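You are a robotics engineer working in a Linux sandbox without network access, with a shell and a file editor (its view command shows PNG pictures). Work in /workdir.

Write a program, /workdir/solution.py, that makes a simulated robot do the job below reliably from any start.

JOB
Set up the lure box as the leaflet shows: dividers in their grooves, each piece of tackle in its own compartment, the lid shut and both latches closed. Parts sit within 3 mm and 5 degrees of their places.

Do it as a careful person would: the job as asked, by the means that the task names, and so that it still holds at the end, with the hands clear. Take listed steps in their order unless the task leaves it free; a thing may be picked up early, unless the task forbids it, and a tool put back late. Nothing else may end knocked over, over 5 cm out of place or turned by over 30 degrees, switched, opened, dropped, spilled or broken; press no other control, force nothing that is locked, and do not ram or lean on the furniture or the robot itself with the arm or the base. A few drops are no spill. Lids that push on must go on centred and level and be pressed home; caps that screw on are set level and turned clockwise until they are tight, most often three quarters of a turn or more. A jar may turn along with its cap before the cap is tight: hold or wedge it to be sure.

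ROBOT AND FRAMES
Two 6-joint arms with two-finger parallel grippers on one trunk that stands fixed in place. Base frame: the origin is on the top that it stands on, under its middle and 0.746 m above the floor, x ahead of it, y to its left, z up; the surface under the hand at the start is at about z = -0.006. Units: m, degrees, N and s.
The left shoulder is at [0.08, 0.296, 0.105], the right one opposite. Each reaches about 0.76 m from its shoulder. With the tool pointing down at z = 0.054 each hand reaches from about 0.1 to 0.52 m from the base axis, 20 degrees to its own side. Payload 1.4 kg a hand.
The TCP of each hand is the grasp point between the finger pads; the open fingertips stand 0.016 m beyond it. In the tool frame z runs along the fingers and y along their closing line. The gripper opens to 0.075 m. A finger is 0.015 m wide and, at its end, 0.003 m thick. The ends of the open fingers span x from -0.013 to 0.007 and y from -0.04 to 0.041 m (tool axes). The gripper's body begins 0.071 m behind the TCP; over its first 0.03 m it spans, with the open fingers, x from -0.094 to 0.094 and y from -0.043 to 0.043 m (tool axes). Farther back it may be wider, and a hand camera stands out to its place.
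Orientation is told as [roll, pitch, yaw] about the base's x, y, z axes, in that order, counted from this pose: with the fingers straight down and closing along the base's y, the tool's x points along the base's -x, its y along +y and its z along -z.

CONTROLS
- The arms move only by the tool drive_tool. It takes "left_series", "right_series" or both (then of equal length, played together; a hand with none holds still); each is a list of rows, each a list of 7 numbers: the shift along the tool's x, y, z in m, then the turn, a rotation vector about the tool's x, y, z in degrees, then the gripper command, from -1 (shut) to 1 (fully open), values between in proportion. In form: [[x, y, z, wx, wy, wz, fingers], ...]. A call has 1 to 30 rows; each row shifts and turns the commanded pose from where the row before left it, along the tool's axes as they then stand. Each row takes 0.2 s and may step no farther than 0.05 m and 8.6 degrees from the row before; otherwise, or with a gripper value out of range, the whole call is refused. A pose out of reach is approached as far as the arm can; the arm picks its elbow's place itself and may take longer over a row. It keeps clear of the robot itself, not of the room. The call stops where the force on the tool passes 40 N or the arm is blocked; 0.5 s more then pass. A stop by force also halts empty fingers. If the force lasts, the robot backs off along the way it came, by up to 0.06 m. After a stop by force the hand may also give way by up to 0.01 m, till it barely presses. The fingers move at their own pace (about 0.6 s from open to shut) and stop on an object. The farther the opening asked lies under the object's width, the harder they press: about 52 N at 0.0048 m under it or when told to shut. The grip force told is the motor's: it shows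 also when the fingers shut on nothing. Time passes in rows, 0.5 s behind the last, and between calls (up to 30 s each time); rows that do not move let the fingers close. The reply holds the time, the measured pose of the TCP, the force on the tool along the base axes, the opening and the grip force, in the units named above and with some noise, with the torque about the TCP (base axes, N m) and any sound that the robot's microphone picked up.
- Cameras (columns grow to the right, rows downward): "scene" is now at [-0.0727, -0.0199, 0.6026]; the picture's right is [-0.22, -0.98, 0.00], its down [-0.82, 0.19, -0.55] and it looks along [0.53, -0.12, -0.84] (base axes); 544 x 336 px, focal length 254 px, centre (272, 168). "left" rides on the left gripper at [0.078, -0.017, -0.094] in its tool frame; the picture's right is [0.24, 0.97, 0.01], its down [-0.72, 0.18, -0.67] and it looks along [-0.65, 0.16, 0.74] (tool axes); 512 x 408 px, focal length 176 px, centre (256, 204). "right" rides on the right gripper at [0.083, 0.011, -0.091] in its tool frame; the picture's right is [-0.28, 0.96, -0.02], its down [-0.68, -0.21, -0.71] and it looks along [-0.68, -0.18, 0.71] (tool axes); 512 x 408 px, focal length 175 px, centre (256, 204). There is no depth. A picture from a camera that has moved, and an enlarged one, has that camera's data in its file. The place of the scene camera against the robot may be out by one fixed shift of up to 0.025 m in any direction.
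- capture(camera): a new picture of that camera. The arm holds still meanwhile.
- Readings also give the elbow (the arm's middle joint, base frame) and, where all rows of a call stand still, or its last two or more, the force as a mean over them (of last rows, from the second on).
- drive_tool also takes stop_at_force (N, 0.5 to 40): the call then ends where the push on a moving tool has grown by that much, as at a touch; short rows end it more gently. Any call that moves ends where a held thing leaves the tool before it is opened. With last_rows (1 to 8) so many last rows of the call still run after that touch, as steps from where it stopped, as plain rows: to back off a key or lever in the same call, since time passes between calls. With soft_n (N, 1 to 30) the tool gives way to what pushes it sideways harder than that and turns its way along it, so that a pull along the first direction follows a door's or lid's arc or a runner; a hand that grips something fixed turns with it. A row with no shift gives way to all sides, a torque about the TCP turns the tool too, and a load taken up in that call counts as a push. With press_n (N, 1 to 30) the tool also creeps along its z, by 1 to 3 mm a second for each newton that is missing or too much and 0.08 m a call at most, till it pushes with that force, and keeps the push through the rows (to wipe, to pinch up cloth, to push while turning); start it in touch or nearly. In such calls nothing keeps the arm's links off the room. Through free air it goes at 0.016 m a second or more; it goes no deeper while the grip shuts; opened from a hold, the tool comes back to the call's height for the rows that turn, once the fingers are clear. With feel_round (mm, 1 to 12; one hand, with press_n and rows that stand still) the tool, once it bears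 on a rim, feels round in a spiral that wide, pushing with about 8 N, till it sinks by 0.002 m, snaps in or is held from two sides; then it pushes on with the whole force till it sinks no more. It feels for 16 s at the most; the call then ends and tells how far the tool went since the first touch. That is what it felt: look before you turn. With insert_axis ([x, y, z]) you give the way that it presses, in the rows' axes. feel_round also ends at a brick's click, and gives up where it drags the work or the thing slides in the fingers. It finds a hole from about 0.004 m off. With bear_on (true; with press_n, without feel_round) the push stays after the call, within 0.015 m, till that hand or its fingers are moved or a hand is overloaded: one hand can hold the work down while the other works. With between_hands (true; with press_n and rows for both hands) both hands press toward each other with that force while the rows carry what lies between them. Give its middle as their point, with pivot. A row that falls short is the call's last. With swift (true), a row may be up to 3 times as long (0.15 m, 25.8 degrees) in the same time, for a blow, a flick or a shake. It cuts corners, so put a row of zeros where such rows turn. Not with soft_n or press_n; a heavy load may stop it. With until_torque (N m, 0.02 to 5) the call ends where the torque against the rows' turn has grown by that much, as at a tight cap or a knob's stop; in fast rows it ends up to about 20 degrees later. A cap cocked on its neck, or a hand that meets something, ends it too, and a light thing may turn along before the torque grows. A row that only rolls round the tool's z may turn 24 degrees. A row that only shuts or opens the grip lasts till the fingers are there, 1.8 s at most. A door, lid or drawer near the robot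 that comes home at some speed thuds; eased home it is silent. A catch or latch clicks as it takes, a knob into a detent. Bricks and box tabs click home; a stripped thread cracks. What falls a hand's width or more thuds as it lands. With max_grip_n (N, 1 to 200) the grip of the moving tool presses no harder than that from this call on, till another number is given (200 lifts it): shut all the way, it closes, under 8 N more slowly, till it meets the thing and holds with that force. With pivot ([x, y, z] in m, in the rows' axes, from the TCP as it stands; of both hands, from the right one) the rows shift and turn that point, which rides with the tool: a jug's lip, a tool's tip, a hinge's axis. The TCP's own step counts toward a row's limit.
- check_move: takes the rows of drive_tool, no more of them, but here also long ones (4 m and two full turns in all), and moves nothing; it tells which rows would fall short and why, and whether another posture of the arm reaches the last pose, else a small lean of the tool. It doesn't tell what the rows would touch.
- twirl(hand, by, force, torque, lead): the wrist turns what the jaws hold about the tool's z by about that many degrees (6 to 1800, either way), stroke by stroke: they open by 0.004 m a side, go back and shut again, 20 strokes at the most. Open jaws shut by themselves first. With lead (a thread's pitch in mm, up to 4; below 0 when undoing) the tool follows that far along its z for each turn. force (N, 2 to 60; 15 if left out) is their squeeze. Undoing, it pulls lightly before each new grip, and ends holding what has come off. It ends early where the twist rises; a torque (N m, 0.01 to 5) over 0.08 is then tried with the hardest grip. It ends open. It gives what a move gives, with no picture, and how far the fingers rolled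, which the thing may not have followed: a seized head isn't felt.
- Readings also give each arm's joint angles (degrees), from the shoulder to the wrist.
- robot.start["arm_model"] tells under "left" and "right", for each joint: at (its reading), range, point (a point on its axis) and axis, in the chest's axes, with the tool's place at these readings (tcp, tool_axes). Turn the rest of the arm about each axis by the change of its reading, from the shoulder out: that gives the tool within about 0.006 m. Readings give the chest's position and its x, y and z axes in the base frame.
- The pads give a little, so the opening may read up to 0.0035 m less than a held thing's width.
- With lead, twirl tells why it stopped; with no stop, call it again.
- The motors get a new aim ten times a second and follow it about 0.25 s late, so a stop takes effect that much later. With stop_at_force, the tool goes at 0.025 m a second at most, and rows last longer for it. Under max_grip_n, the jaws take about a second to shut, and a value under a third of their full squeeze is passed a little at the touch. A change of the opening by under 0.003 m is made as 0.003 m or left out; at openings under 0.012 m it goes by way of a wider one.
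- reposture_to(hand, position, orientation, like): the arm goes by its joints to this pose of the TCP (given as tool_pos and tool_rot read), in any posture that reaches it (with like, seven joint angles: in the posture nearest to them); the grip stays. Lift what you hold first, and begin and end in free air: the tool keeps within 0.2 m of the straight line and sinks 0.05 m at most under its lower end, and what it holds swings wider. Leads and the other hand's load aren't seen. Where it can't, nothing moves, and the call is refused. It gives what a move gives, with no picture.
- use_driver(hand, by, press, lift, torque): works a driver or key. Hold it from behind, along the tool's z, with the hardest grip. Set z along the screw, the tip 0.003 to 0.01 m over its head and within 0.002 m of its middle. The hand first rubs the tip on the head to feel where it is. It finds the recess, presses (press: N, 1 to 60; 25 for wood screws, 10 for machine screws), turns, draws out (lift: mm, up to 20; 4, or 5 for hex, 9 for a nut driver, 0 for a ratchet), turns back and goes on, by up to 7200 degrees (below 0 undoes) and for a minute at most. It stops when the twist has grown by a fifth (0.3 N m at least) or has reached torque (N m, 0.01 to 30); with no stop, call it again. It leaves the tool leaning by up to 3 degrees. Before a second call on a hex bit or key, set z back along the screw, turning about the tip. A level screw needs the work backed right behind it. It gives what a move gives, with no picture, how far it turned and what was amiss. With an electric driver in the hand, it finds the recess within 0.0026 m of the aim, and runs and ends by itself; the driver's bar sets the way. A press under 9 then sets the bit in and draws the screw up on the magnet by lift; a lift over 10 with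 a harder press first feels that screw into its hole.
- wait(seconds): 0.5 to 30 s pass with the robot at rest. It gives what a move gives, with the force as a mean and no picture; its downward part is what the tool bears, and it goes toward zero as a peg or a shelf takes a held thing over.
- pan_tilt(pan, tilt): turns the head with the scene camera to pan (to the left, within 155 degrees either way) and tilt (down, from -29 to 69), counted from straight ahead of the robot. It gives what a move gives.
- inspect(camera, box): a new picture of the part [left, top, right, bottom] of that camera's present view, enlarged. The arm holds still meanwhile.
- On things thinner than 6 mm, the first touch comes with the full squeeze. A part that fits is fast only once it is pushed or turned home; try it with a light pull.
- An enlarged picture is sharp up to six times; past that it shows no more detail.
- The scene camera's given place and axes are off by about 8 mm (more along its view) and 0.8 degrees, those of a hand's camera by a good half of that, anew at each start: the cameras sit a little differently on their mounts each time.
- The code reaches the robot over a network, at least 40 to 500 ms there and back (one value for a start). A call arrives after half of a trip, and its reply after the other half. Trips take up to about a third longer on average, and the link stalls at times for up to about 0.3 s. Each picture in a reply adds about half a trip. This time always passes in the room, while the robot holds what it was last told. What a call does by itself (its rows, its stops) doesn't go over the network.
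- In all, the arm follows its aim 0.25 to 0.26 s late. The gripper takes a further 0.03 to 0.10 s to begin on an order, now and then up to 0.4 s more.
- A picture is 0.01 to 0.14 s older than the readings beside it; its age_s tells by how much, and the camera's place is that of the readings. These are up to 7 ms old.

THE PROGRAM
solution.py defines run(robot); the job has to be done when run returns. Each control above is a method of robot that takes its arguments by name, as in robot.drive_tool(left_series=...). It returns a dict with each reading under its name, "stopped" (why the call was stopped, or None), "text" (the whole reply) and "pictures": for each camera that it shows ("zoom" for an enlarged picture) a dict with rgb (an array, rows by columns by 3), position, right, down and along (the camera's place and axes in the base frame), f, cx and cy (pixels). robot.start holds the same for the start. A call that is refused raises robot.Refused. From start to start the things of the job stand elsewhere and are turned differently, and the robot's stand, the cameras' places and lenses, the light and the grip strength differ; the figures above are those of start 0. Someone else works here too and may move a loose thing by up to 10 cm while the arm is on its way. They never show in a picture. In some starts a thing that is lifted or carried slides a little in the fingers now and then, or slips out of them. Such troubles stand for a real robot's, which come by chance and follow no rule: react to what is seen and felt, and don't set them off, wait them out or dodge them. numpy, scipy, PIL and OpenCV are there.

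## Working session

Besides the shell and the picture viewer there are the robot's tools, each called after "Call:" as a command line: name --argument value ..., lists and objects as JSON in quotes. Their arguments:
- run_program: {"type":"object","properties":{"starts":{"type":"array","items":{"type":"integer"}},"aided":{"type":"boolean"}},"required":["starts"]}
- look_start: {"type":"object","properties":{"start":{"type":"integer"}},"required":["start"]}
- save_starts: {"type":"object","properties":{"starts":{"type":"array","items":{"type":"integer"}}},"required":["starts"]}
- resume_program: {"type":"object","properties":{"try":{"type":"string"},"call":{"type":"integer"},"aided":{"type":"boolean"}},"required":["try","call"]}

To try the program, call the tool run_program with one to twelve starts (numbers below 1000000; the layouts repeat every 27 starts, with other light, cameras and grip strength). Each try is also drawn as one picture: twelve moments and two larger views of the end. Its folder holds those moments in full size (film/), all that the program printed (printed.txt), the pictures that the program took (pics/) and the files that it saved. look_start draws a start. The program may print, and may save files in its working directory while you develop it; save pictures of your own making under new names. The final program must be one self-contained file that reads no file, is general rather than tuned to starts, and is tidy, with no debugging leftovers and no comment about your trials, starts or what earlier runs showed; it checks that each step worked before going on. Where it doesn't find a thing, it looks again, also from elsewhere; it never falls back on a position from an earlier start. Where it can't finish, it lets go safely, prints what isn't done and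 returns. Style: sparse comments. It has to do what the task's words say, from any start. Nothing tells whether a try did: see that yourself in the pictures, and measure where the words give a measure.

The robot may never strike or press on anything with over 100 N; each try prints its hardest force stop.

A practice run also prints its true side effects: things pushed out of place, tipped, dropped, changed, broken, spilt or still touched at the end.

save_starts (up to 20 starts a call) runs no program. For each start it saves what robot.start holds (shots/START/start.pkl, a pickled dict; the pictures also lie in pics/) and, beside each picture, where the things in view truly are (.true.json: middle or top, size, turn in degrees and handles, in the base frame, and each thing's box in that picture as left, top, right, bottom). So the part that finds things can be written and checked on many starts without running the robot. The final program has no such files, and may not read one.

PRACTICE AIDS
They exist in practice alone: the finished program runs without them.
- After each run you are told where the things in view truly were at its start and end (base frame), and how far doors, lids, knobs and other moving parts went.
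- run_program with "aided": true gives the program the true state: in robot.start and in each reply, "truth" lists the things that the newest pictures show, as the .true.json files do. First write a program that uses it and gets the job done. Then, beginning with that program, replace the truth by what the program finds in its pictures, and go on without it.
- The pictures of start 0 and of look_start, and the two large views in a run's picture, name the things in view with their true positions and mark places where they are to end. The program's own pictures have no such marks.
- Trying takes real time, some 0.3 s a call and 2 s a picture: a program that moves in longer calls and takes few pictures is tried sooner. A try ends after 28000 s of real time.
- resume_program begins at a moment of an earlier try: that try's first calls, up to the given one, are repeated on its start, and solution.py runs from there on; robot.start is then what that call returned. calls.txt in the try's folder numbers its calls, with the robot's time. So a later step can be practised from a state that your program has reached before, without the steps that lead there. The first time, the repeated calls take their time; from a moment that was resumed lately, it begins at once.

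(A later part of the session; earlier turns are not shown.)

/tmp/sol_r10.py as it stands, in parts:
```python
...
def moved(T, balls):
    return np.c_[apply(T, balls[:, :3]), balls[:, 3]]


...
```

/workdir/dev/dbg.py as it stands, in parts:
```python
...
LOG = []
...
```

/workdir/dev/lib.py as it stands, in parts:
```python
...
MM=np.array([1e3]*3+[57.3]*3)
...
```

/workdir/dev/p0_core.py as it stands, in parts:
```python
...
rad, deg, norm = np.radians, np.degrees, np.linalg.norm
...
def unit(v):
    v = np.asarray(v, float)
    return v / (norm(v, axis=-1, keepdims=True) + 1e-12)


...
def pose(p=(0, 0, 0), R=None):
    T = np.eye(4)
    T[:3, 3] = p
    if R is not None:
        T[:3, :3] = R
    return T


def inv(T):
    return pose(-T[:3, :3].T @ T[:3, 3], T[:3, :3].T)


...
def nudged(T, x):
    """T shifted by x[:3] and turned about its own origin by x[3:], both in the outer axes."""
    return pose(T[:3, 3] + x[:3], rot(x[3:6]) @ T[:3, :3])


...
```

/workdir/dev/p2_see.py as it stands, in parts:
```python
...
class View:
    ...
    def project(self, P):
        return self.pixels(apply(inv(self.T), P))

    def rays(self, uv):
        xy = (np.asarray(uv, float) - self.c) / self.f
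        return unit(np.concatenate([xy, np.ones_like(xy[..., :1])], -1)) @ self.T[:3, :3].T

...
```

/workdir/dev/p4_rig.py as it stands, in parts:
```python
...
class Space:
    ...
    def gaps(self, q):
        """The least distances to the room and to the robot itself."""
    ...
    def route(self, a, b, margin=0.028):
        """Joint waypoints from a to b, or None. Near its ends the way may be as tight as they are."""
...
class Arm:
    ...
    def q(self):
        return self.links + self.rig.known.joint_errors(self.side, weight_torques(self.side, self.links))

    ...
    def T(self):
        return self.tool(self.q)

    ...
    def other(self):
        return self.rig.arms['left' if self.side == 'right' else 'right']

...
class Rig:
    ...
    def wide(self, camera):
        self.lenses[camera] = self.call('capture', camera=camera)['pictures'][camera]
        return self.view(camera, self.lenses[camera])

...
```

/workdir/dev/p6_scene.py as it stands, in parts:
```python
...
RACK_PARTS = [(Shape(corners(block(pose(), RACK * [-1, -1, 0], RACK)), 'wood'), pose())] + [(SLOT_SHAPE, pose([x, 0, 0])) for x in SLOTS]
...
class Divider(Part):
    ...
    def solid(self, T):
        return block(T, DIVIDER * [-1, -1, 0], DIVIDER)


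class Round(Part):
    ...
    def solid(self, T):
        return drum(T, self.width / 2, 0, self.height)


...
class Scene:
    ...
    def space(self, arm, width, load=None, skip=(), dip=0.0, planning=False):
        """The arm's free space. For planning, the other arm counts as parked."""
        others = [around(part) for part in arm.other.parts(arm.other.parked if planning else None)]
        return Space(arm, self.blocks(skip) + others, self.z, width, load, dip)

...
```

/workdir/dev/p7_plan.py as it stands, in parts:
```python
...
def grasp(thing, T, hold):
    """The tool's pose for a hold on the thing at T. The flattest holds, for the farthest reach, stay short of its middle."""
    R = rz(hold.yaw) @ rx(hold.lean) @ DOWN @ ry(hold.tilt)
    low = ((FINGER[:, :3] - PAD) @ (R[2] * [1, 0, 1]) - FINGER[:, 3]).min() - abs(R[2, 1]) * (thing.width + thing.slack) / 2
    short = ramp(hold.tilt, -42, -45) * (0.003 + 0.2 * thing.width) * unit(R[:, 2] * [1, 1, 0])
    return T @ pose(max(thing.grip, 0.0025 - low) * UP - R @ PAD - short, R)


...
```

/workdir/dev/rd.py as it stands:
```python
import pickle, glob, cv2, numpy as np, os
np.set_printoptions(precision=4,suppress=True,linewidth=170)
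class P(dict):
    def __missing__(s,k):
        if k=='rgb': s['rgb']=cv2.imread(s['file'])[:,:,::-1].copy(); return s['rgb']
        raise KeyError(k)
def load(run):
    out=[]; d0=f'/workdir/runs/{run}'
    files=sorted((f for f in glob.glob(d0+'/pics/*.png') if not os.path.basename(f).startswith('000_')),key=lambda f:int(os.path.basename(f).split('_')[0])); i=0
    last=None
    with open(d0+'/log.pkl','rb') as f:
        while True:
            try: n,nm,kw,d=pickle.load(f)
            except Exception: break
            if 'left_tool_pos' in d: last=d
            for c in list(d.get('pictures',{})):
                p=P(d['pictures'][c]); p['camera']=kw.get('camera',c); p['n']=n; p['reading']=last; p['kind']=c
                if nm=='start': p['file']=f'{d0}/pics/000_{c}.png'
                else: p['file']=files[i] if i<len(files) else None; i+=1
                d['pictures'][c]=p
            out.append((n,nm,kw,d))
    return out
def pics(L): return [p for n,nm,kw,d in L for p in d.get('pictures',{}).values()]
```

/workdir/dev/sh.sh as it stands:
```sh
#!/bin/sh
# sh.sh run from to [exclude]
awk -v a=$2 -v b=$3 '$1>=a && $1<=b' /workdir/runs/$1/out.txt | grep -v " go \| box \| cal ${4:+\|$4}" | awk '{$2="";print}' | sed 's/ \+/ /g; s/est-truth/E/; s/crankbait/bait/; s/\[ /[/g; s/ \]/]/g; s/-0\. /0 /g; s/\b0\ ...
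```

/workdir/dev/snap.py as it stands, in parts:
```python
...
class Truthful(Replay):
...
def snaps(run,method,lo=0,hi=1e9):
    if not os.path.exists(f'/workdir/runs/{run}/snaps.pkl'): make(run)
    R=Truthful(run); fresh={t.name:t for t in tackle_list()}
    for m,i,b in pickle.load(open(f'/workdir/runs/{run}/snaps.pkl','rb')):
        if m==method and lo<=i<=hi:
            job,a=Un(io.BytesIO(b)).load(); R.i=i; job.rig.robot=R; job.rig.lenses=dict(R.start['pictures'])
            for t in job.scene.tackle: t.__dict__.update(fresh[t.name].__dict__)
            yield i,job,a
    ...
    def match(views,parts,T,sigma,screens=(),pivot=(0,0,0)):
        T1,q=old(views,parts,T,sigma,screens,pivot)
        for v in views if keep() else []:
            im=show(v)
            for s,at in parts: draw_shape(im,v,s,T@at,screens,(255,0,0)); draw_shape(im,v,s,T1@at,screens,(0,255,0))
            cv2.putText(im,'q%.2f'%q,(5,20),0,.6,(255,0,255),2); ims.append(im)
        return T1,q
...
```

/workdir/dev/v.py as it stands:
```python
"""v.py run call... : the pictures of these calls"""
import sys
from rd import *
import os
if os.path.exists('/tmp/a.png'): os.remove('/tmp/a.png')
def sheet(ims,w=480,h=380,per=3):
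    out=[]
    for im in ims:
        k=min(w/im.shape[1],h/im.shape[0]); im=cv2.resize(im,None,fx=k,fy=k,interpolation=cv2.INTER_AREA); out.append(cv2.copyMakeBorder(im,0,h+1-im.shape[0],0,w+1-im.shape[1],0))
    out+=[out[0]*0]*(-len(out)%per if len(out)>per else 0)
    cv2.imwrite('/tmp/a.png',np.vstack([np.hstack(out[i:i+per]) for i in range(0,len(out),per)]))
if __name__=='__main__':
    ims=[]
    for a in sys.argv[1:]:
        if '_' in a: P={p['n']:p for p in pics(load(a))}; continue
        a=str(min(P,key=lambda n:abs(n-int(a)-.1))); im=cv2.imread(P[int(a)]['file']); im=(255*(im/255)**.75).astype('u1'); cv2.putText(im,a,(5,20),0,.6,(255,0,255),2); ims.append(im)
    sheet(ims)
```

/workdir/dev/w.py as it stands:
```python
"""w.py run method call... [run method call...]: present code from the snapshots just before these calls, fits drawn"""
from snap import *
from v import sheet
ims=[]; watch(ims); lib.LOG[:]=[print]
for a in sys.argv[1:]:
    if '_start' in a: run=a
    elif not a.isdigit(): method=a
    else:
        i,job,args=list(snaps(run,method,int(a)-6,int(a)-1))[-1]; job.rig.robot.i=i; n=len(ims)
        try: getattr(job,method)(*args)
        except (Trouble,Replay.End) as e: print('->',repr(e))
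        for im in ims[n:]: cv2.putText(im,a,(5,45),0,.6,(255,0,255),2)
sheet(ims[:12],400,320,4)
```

```bash
cd /workdir/dev; cat > t.py <<'E'
from snap import *
from scipy.optimize import least_squares
for run,calls in(('034_start223',(176,206,241,344,356,398,410)),('034_start225',(234,261,289))):
  for i,job,(t,arm) in snaps(run,'sight',170,425):
    if i not in calls: continue
    w=job.rig.wide('right'); TT=job.rig.robot.L[i+1][3]['truth']
    print(i,arm.q.round(),end=' ')
    for x in TT:
        if x['name'].split()[-1] in('bobber','tub','spool'):
            b=[v for k,v in x.items() if 'box' in k][0]; b=np.array(b['right'] if isinstance(b,dict) else b,float)
            d=w.rays((b[:2]+b[2:])/2); c=np.array(x['centre'])-w.T[:3,3]
            print('%s d%.2f'%(x['name'][:3],norm(c)),(deg(np.cross(unit(c),unit(d)))).round(1),end=' ')
    print()
E
python3 t.py
```

```text
176 [-12.  45.  53.  76. -13. -62.] Traceback (most recent call last):
  File "/workdir/dev/t.py", line 10, in <module>
    b=[v for k,v in x.items() if 'box' in k][0]; b=np.array(b['right'] if isinstance(b,dict) else b,float)
      ~~~~~~~~~~~~~~~~~~~~~~~~~~~~~~~~~~~~~~^^^
IndexError: list index out of range
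```

```bash
cd /workdir/dev; python3 - <<'E'
from snap import *
L=load('034_start223'); print(L[399][3]['truth'][0]); print(glob.glob('/workdir/runs/034_start223/pics/*')[:3])
E
cat > t.py <<'E'
from snap import *
from scipy.optimize import least_squares
V={}
for i,job,(t,arm) in snaps('034_start223','sight',340,435):
    if i in(344,356,398,410,419,431): V[i]=job.rig.wide('right'); P=job.scene.furniture[-2][0]
sift=cv2.SIFT_create(); F={i:sift.detectAndCompute(np.uint8(np.clip(v.grey,0,255)),np.uint8(v.hidden==0)) for i,v in V.items()}
for a,b in((410,398),(410,431),(398,419),(356,344)):
    m=[x for x,y in cv2.BFMatcher().knnMatch(F[a][1],F[b][1],2) if x.distance<.7*y.distance]
    ua=np.array([F[a][0][x.queryIdx].pt for x in m]); ub=np.array([F[b][0][x.trainIdx].pt for x in m])
    d=V[a].rays(ua); o=V[a].T[:3,3]; n=P[:3,1]; X=o+d*((P[:3,3]-.0035*n-o)@n/(d@n))[:,None]; T0=V[b].T.copy()
    def f(x): V[b].T=nudged(T0,x); return (V[b].project(X)-ub).ravel()
    r=least_squares(f,np.zeros(6),loss='cauchy',x_scale=.01); V[b].T=T0
    print(a,b,len(m),(r.x*MM).round(1),np.median(abs(r.fun)).round(2))
E
python3 t.py
```

```text
{'name': 'lure box', 'centre': [0.345, -0.062, 0.016], 'size': [0.27, 0.177, 0.045], 'yaw': -42.0, 'tilt': 0, 'foot_top_z': [-0.006, 0.039]}
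['/workdir/runs/034_start223/pics/011_zoom.png', '/workdir/runs/034_start223/pics/371_right.json', '/workdir/runs/034_start223/pics/624_zoom.json']
410 398 45 [-7.7 -6.3 -2.   0.1  0.1 -1.1] 0.44
410 431 78 [ 0.1 -0.6 -1.   0.2 -0.1  0. ] 0.31
398 419 77 [-1.2  0.1 -0.2  0.2 -0.1 -0.2] 0.21
356 344 59 [-6.7 -4.2 -2.7  0.4  0.2 -0.1] 0.33
```

```bash
cd /workdir/dev
cat > t.py <<'E'
from snap import *
from v import sheet
ims=[]
for run in [d.split('/')[-2] for d in sorted(glob.glob('/workdir/runs/0[23][94]*/snaps.pkl'))]:
  o=run[-3:]
  for k,(i,job,(t,arm)) in enumerate(x for x in snaps(run,'sight',0,130) if x[2][0].slot is not None):
    if k>1: break
    sc=job.scene; w=job.rig.wide('right'); qs=[]
    for s in(0,-1,1):
        T,q=max((match([w],RACK_PARTS,T,[0.004, 0.006, 0, 0, 0, 0.03],[d.solid(T@d.slot) for d in sc.racked]) for T in [sc.rack@pose([s*.034+x,0,0]) for x in(0,-.005,.005)]),key=lambda f:f[1]); qs.append(q)
    o+=' %s'%np.round(qs,2)
  print(o)
E
python3 t.py; grep " rack" ../runs/034_start218/out.txt | head -4
```

```text
110 [0.51 0.31 0.32] [0.56 0.38 0.35]
114 [0.43 0.31 0.35] [0.49 0.3  0.32]
116 [0.47 0.4  0.4 ] [0.59 0.46 0.41]
118 [0.52 0.29 0.28] [0.42 0.4  0.22]
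216 [0.5  0.38 0.42] [0.48 0.3  0.28]
218 [0.36 0.29 0.45] [0.39 0.24 0.48]
219 [0.55 0.29 0.41] [0.48 0.35 0.42]
220 [0.48 0.46 0.42] [0.47 0.37 0.42]
222 [0.49 0.29 0.33] [0.49 0.34 0.32]
223 [0.41 0.31 0.31] [0.42 0.27 0.26]
224 [0.47 0.38 0.36] [0.52 0.38 0.38]
225
45 62 rack [ 0.462 -0.331 -0.006] -37.884 0.596
45 62 rack [ 0.458 -0.328 -0.006] -38.292 0.539
49 71 rack [ 0.463 -0.331 -0.006] -38.097 0.360
78 112 rack [ 0.462 -0.33  -0.006] -37.818 0.394
```

```bash
cd /workdir/dev; awk '$1>=1340 && $1<=1390' ../runs/034_start225/out.txt | cut -c1-100 | grep -v " go " | tr '\n' ';' | cut -c1-900; echo; ./sh.sh 034_start225 1000 1100 "down\|hover\|held\| set " | head -20;  ./sh.sh 034_start219 736 751 | cut -c1-200| head -8; grep "^741" ../runs/034_start219/out.txt | cut -c1-300;  grep " go " ../runs/034_start219/out.txt | tail -2; awk '$1>=330 && $1<=460' ../runs/034_start225/out.txt | grep -v "seat\|down"| cut -c1-70 | tr '\n' ';' | cut -c1-900
```

```text
1340 1816 stopover 2.170 [ 0.16   0.04  -0.004];1343 1822 cal 0.303;1346 1824 cal 0.242;1349 1827 cal 0.237;1352 1830 cal 0.172;1355 1833 cal 0.258;1358 1836 cal 0.257;1361 1839 cal 0.243;1364 1842 cal 0.251;1367 1844 cal 0.183;1370 1847 cal 0.186;1373 1850 cal 0.212;1376 1853 cal 0.265;1379 1856 cal 0.272;1382 1858 cal 0.351;1382 1858 TROUBLE the left hand gets no good view of the box;1382 1858 plan white crankbait -inf 14.000 -inf;1389 1865 NO SLIDE box;1389 1865 TROUBLE the white crankbait is out of reach;1389 1865 plan white crankbait -inf 14.000 -inf;

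1006 TROUBLE the red bobber is not to be seen
1010 found red bobber [0.426 -0.002 -0.004] 0.000 0.550 0.468
1012 plan red bobber -inf 10.914 -inf
1023 sight 0.441 False
1023 found blue bait [0.193 -0.168 -0.004] 152.182 0.984 0.441
1023 take blue bait 14.000 right (0, 0, 180) 14.000 moved [1.5 -0.6 0 0 0 -1.] E [-2.7 -2.8 0.] yaw 0.2
1027 gripped 0.001 17.900 [-3.8, -1.4, 0.1]
1040 gripped 0.001 2.700 [-6.1, -2.1, -0.3]
1042 slid [1.4 1.8 0.1 -0.4 0.6 -0.] [4.5, 4.1, 2.0]
1045 after [-2.3 1.3 0 0 0 -0.]
1045 plan red bobber 13.100 10.914 5.168
1049 sight 0.675 False
1049 take red bobber 3.706 right (-15, 0, 105) 3.209 moved [-0.8 0.8 -0.2 0 0 0.] E [-2.4 0.4 -0.3]
1055 gripped 0.001 29.600 [6.1, 6.5, 0.6]
1084 seat red bobber 0.592 [0.1 -1. 0 0 0 0.] E [-0.2 -1.2 0.]
1084 == stow the split shot tub
1084 plan split shot tub 14.000 13.550 16.260
1088 sight 0.706 False
1088 take split shot tub 13.550 right (-15, 0, 0) 13.550 moved [2.1 -0.6 -0.4 0 0 0.] E [-0.1 3.4 -0.3]
1091 gripped 0.001 30.400 [-1.8, 0.1, 1.2]
741 SHORT arm can: row 16 (row 16: the arm would meet the robot's body; short by 0.004 m and 1.0
741 press 18 [-1. 6.8 1.3 -1.7 -0.3 -0.1] [-2.0, -1.6, 18.8]
742 pinch 0.038 2.800 [-2.4, -0.9, 16.6]
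743 pinch 0.033 3.300 [-2.7, -0.3, 17.6]
745 pinch 0.031 7.200 [0.4, 0.4, 18.2]
747 pinch 0.028 14.400 [-0.4, -0.6, 17.5]
748 HEARD click
749 pinch 0.026 25.200 [-0.5, -0.5, 18.6]
741 1126 SHORT arm can: row 16 (row 16: the arm would meet the robot's body; short by 0.004 m and 1.0
741 1126 press 18 [-1.   6.8  1.3 -1.7 -0.3 -0.1] [-2.0, -1.6, 18.8]
726 1102 go right [ 98. -24. 143.  67.  17. -44.] 23 None
736 1118 go right [ 76. -33. 140.  60.  16. -40.] 2 None
330 477 gripped None 0.001 1.600 [0.1, -1.2, 3.3];332 480 box right 0.568 0.567 [-0.5 -0.1  0.   0.   0.  -0. ];336 480 box scene 0.635 0.636 [0.5 0.1 0.  0.  0.  0.1];336 480 held 0.674 [-0.  -2.2 -2.9 -0.9  0.1 -0.3] est-truth [-1.1 -1.;342 489 hover [-0.374 -1.817 41.892];346 497 home [ 0.22  -1.038  0.416] [1.0, 1.5, 7.2];347 498 set [ 0.198 -0.824  0.731];350 502 box right 0.558 0.559 [-0.   0.2 -0.   0.   0.  -0. ];351 502 plan divider 13.760 13.760 16.512;352 505 go right [34. 22. 85. 66. -1. -6.] 2 None;353 505 box right 0.579 0.578 [-0.6  0.   0.   0.   0.   0.1];354 505 take divider 13.760 right (-8, 0, 90) 13.760 moved [-0.4  0.2 ;357 511 gripped None 0.001 1.600 [-1.9, -1.7, 2.0];359 514 box right 0.589 0.589 [ 0.4 -0.1 -0.   0.   0.  -0.2];363 514 box scene 0.615 0.615 [-0.4 -0.   0.   0.   0.   0. ];363 514 held 0.696 [-0.3 -2.  -4.3 -0.8  0.3 -0.2] est-truth [-0.8 -0.;369 
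```

```bash
cd /workdir/dev; grep "seat div" ../runs/034_start225/out.txt | awk '$1>300' | cut -c1-120 | head -3;  awk '$1>=385 && $1<=457' ../runs/034_start225/out.txt | cut -c1-70 | tr '\n' ';' | sed 's/  */ /g'| cut -c1-700; python3 v.py 034_start225 1343 1352 1382 1008 420 440
```

```text
316 460 seat divider 0.709 [-0.2 -0.1  1.8 -0.4  0.  -0.2] est-truth [-0.9 -0.7  2.3] yaw 0.4 tilt 0
319 465 seat divider 0.531 [-0.3 -0.   1.6 -0.1 -0.   0.3] est-truth [-0.3 -0.5  2.1] yaw 1.1 tilt 0
320 465 seat divider 0.575 [-0.1 -0.2  1.4 -0.5 -0.2  0.2] est-truth [-0.9 -0.3  1.9] yaw 0.9 tilt 0
403 564 go right [ -53. -31. 126. 86. -7. -112.] 2 None;409 572 go right [ 60. 1. 111. 71. -51. 32.] 11 None;415 576 go right [ 71. 30. 75. 65. -50. 49.] 2 None;422 587 go right [-76. 33. 74. 86. -17. 66.] 16 None;429 597 go right [ -20. 21. 103. 35. 40. -100.] 2 None;436 607 go right [-79. -12. 109. 78. -2. 92.] 2 None;443 616 go right [107. -33. 131. 69. -20. 51.] 2 None;450 626 go right [ 88. 33. 34. 85. 1. -80.] 19 None;457 629 TROUBLE the red bobber is not to be seen;
```

View /tmp/a.png

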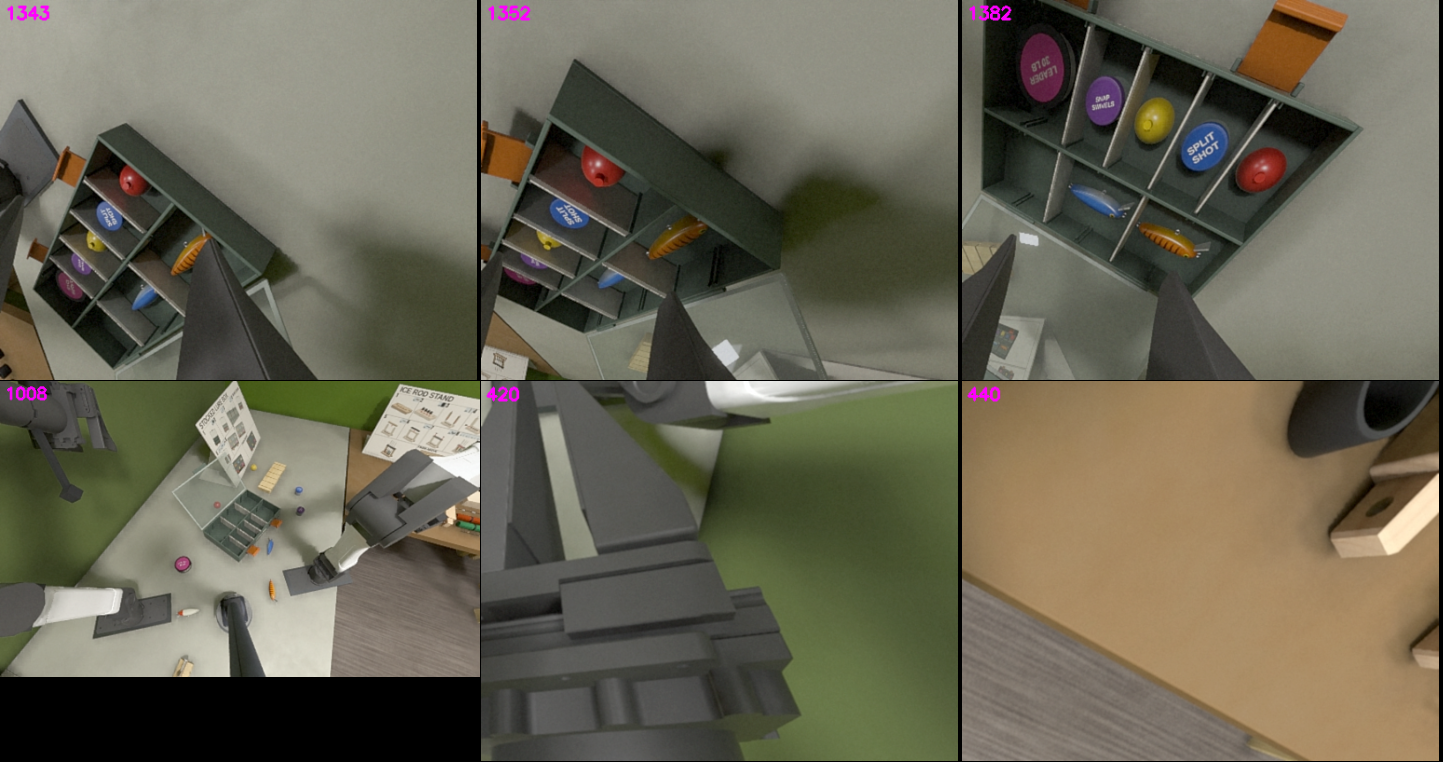

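```bash
cd /workdir/dev; sed -n '1,105p' p3_lines.py; for r in ../runs/034_*; do grep " cal " $r/out.txt | awk '{printf "%s ", substr($4,3,2)}'; echo; done
```

```text
# ---------------------------------------------------------------- straight edges

class Band:
    """Parallel straight edges that are searched for together.

    Each edge is (start, end, side, polarity): side points to where the picture is lighter,
    and polarity is how much an edge of the opposite sense still counts.
    """

    def __init__(self, *edges, blocks=(), noise=0.00015):
        self.edges, self.blocks, self.noise = edges, blocks, noise

    def candidates(self, view, M, reach):
        """The band's two visible ends, their picture normal, and the best (score, end offsets in pixels)."""
        a, b = self.edges[0][:2]
        t = np.linspace(0, 1, int(np.clip(norm(np.subtract(b, a)) / 0.001, 20, 110)))[:, None]
        P = [np.array(e[0]) + t * np.subtract(e[1], e[0]) for e in self.edges]
        C = [apply(M, p) for p in P]
        seen = (C[0][:, 2] > 0.02) & ~behind(P[0], inv(M)[:3, 3], self.blocks)
        for c in C:
            seen &= view.shows(view.pixels(c), 3)
        if seen.sum() < 8:
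            return None
        uv, depth = view.pixels(C[0][seen]), C[0][seen, 2]
        length = norm(uv[-1] - uv[0])
        if length < 12:
            return None
        along = (uv[-1] - uv[0]) / length
        normal, s = np.array([along[1], -along[0]]), (uv - uv[0]) @ along / length
        scale = view.f / np.median(depth)
        far = max(1.5, reach * scale)
        step = min(0.5, far / 10)
        n, pad = int(far / step), int(2 / step)
        offsets = np.arange(-n - pad, n + pad + 1) * step
        score = 0
        for c, (_, _, side, polarity) in zip(C, self.edges):
            here = view.pixels(c[seen])
            sense = np.sign((view.pixels(c[seen][0] + 1e-4 * M[:3, :3] @ side) - here[0]) @ normal)
            line = here[:, None] + offsets[:, None] * normal
            rise = sample(view.logs, line + 0.7 * normal) - sample(view.logs, line - 0.7 * normal)
            rise = ndimage.uniform_filter1d(rise, 5, axis=0, mode='nearest') * sense
            light = rise.mean(2)
            g = np.hypot(np.where(light > 0, light, polarity * light), polarity * 2 * rise.std(2))
            top = ndimage.maximum_filter1d(g, 2 * pad + 1, axis=1) + 1e-6
            score = score + (g / top) ** 2 * top / (top + 0.06) * view.shows(line)
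        ends = np.arange(-n, n + 1, 1 + n // 40)
        grid = np.stack(np.meshgrid(ends, ends, indexing='ij'), -1).astype(np.float32)
        votes = sum(cv2.remap(row[None].astype(np.float32), grid @ np.float32([1 - k, k]) + np.float32(n + pad),
                              grid[..., 0] * 0, cv2.INTER_LINEAR) for row, k in zip(score, s))
        peaks = np.argwhere(votes == ndimage.maximum_filter(votes, 5))
        peaks = peaks[np.argsort(-votes[tuple(peaks.T)])[:4]]
        worth = 2.5 * np.sqrt(length * len(s) / (np.ptp(np.flatnonzero(seen)) + 1))
        found = [(votes[tuple(p)] / len(s), ends[p] * step) for p in peaks]
        noise = np.hypot(0.2, self.noise * view.f / depth[[0, -1]])
        return P[0][seen][[0, -1]], normal, noise, worth, found


def fit_bands(sights, sigma, reach, x=None):
    """Fits parameters with the prior sigma (or a covariance) so that bands lie on their edges.

    A sight is (view, place, bands): place(x) is the model's pose in the camera, bands(eye) its edges.
    Returns x, its covariance and the mean strength of the edges (0 to 1).
    """
    prior = np.diag(np.square(sigma)) if np.ndim(sigma) == 1 else sigma
    x, cov, quality = np.zeros(len(prior)) if x is None else x, prior, 0.0
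    for far in (reach, max(0.001, reach / 4), 0.0007):
        beam, most = [(0.0, 0.0, -x, prior)], 1e-6
        for view, place, bands in sights:
            M, nearby = place(x), [place(x + d) for d in np.eye(len(x)) * 1e-6]
            for band in bands(inv(M)[:3, 3]):
                result = band.candidates(view, M, far)
                if result is None:
                    continue
                ends, normal, noise, worth, found = result
                J = np.array([(view.pixels(apply(N, ends)) - view.pixels(apply(M, ends))) @ normal for N in nearby]).T / 1e-6
                most += worth * len(band.edges)
                grown = [(cost - 0.2 * worth * len(band.edges), got, dx, C) for cost, got, dx, C in beam]
                for cost, got, dx, C in beam:
                    S = np.linalg.inv(J @ C @ J.T + np.diag(noise ** 2))
                    K = C @ J.T @ S
                    for score, offset in found:
                        miss = offset - J @ dx
                        grown.append((cost + miss @ S @ miss / 2 - worth * score, got + worth * score,
                                      dx + K @ miss, C - K @ J @ C))
                beam = sorted(grown, key=lambda h: h[0])[:24]
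        x, cov, quality = x + beam[0][2], beam[0][3], beam[0][1] / most
    return x, cov, quality


def block_edge(lo, hi, axis, sb, sc, eye, bevel, trim=0.003):
    """One rounded edge of a block as the eye sees it: start, end, outward direction, and which faces show."""
    b, c = (axis + 1) % 3, (axis + 2) % 3
    start, out = np.array(lo, float), np.zeros(3)
    start[b], start[c] = (hi if sb > 0 else lo)[b] - sb * bevel, (hi if sc > 0 else lo)[c] - sc * bevel
    faces = (eye[b] - start[b]) * sb > 0, (eye[c] - start[c]) * sc > 0
    out[[b, c]] = (eye[c] - start[c], start[b] - eye[b]) if faces[0] != faces[1] else (sb, sc)
    out = unit(out) * np.sign(out[b] * sb + out[c] * sc)
    start += bevel * out
    end = start.copy()
    start[axis], end[axis] = lo[axis] + trim, hi[axis] - trim
    return start, end, out, faces


def top_edge(lo, hi, axis, side, eye, bevel, trim=0.003):
58 54 61 56 63 50 54 54 36 57 61 53 57 54 58 62 53 
55 64 53 59 55 61 64 52 
60 59 66 56 48 51 58 62 64 66 65 59 62 62 64 71 
54 46 43 49 47 55 49 48 51 48 50 58 50 57 45 49 
52 56 59 53 58 51 52 53 68 66 58 71 65 71 62 66 
60 63 53 53 55 63 56 46 61 62 61 56 50 63 61 53 
64 59 63 65 63 61 57 62 50 66 57 62 63 64 62 65 
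45 29 29 47 56 54 51 49 58 60 30 24 23 17 25 25 24 25 18 18 21 26 27 35 
```

```bash
cd /workdir/dev; cat ed.py | head -20; sed -n 18,28p p2_see.py; sed -n 49,68p p2_see.py; grep -n "def apart" -A4 p0_core.py; ./sh.sh 034_start219 99 112 | cut -c1-150; grep -h " held " ../runs/03[4]*/out.txt ../runs/029*/out.txt | sed 's/.*held \([0-9.]*\) \[ */\1 /; s/\].*//' | awk '$1>0.25 && ($2*$2+$3*$3+$4*$4>16 || $5*$5+$6*$6+$7*$7>25)' | tr -s ' ' | tr '\n' ';'; cat > t.py <<'E'
from snap import *
lib.LOG[:]=[print]
i,job,(t,)=[s for s in snaps('034_start216','stow',392,392)][0]
arm=job.hold.arm; hold=job.hold; load=moved(inv(grasp(t,pose(),hold)),t.balls); q=arm.shunned[-1]; arm.shunned=[]
sp=job.scene.space(arm,arm.width,load); print(arm.q.round(),q.round(),sp.gaps(arm.q),sp.gaps(q),arm.other.q.round(),arm.other.parked)
for m in(.028,.02,.012): print(m,sp.route(arm.q,q,m) is None)
E
python3 t.py
```

```text
def edit(f,*pairs):
    p='/workdir/dev/'+f; s=open(p).read()
    for a,b in pairs:
        if isinstance(a,tuple):
            assert s.count(a[0])==1,(f,a,s.count(a[0])); i=s.index(a[0]); j=s.index(a[1],i) if a[1] else len(s); s=s[:i]+b+s[j:]
        else:
            assert s.count(a)==1,(f,a,s.count(a)); s=s.replace(a,b)
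    open(p,'w').write(s)
class View:
    """A picture, the best guess of its camera's pose, and a mask of what hides the scene."""

    def __init__(self, pic, T):
        self.rgb = np.asarray(pic['rgb'], np.float32)
        self.grey = cv2.cvtColor(self.rgb, cv2.COLOR_RGB2GRAY)
        self.logs = np.log(cv2.GaussianBlur(self.rgb, (0, 0), 0.6) + 40)
        self.f, self.c, self.T = pic['f'], np.array([pic['cx'], pic['cy']]) - 0.5, T
        self.size = np.array(self.grey.shape[::-1])
        self.hidden, self.layers, self.white = np.zeros(self.grey.shape, np.uint8), {}, None

    def paint(self, mask, points, grow=0.0):
        """Fills the outline of a convex solid given by points or balls."""
        points = np.asarray(points, float)
        C = apply(inv(self.T), points[:, :3])
        radius = grow + (points[:, 3] if points.shape[1] > 3 else np.zeros(len(C)))
        if radius.any():
            C = (C[:, None] + radius[:, None, None] * STAR).reshape(-1, 3)
        front = C[:, 2] > 0.01
        if not front.any():
            return mask
        if not front.all():
            a, b = C[front][::max(1, front.sum() // 24), None], C[~front][None, ::max(1, (~front).sum() // 24)]
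            cut = a + (b - a) * (a[..., 2:] - 0.01) / (a[..., 2:] - b[..., 2:])
            C = np.vstack([C[front], cut.reshape(-1, 3)])
        hull = cv2.convexHull(np.clip(self.pixels(C), -2e6, 2e6).astype(np.float32))
        return cv2.fillConvexPoly(mask, np.round(hull).astype(np.int32), 255)

    def hide(self, points, grow=0.0):
        self.paint(self.hidden, points, grow)

79:def apart(A, B):
80-    """The distance between two poses, with a turn counted as its way at 5 cm from the axis."""
81-    return norm(gap(A, B) * [1, 1, 1, 0.05, 0.05, 0.05])
82-
83-
105 gripped 0.008 9.100 [-1.0, -5.2, 15.6]
107 TROUBLE the fingers did not get hold of the box
107 plan divider 12.636 11.011 4.302
0.582 -1.4 -2.2 -3.2 -0.6 0.7 -0.5;0.639 -0.8 1.6 4.6 0.2 0.1 -0.5;0.263 2.9 2.9 -1.6 0. 0. 0. ;0.576 -0.2 -1.3 4.7 -0.7 -0.1 -0.2;0.550 0.2 -5.6 1.2 -0.4 0.1 0.2;0.416 2.9 -0.5 -0.9 -0. 5.8 -1.9;0.278 -0.8 -0.3 -0.5 0. 5.1 0.4;0.702 -0.1 -4.2 0.9 -0.6 0.1 -0.3;0.683 -0.1 -3.6 2.2 -0.7 0. -0.1;0.623 -0. -4.2 2.9 -0.6 0.1 -0.2;0.498 -0.6 -7.2 1.4 -0.1 0.4 -0.3;0.696 -0.3 -2. -4.3 -0.8 0.3 -0.2;0.423 0.7 0.4 0. -0. 5.1 0.9;0.694 -0.9 -6.5 2. -0.5 0.6 -0.2;0.704 -0.1 -11. -0.3 -0.4 0.1 -0.2;0.615 -0.4 -4.5 0.4 -0.7 0.3 -0.2;0.659 -0.4 -1.4 -4.3 -0.5 0.4 -0.2;0.636 -0.1 5.9 2. -0.5 -0. 0. ;0.552 0. -6.4 0.8 0. 0.1 -0. ;0.541 0.2 -6.2 -0.4 -0.6 0. -0.1;0.490 0.2 -4.4 -0.7 0.5 -0.2 -0.1;0.495 0.3 4.5 0.9 -0.1 -0.1 0. ;[  8.  59.  40.  40.   2. -29.] [79. 58. 41. 50. 26.  5.] (np.float64(0.031100418345628336), 0.05) (np.float64(0.02079393327988989), 0.05) [-11. -15.  69.  69.  -1.  -0.] [-10.9852 -15.      70.      70.       0.       0.    ]
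0.028 True
0.02 True
0.012 False
```

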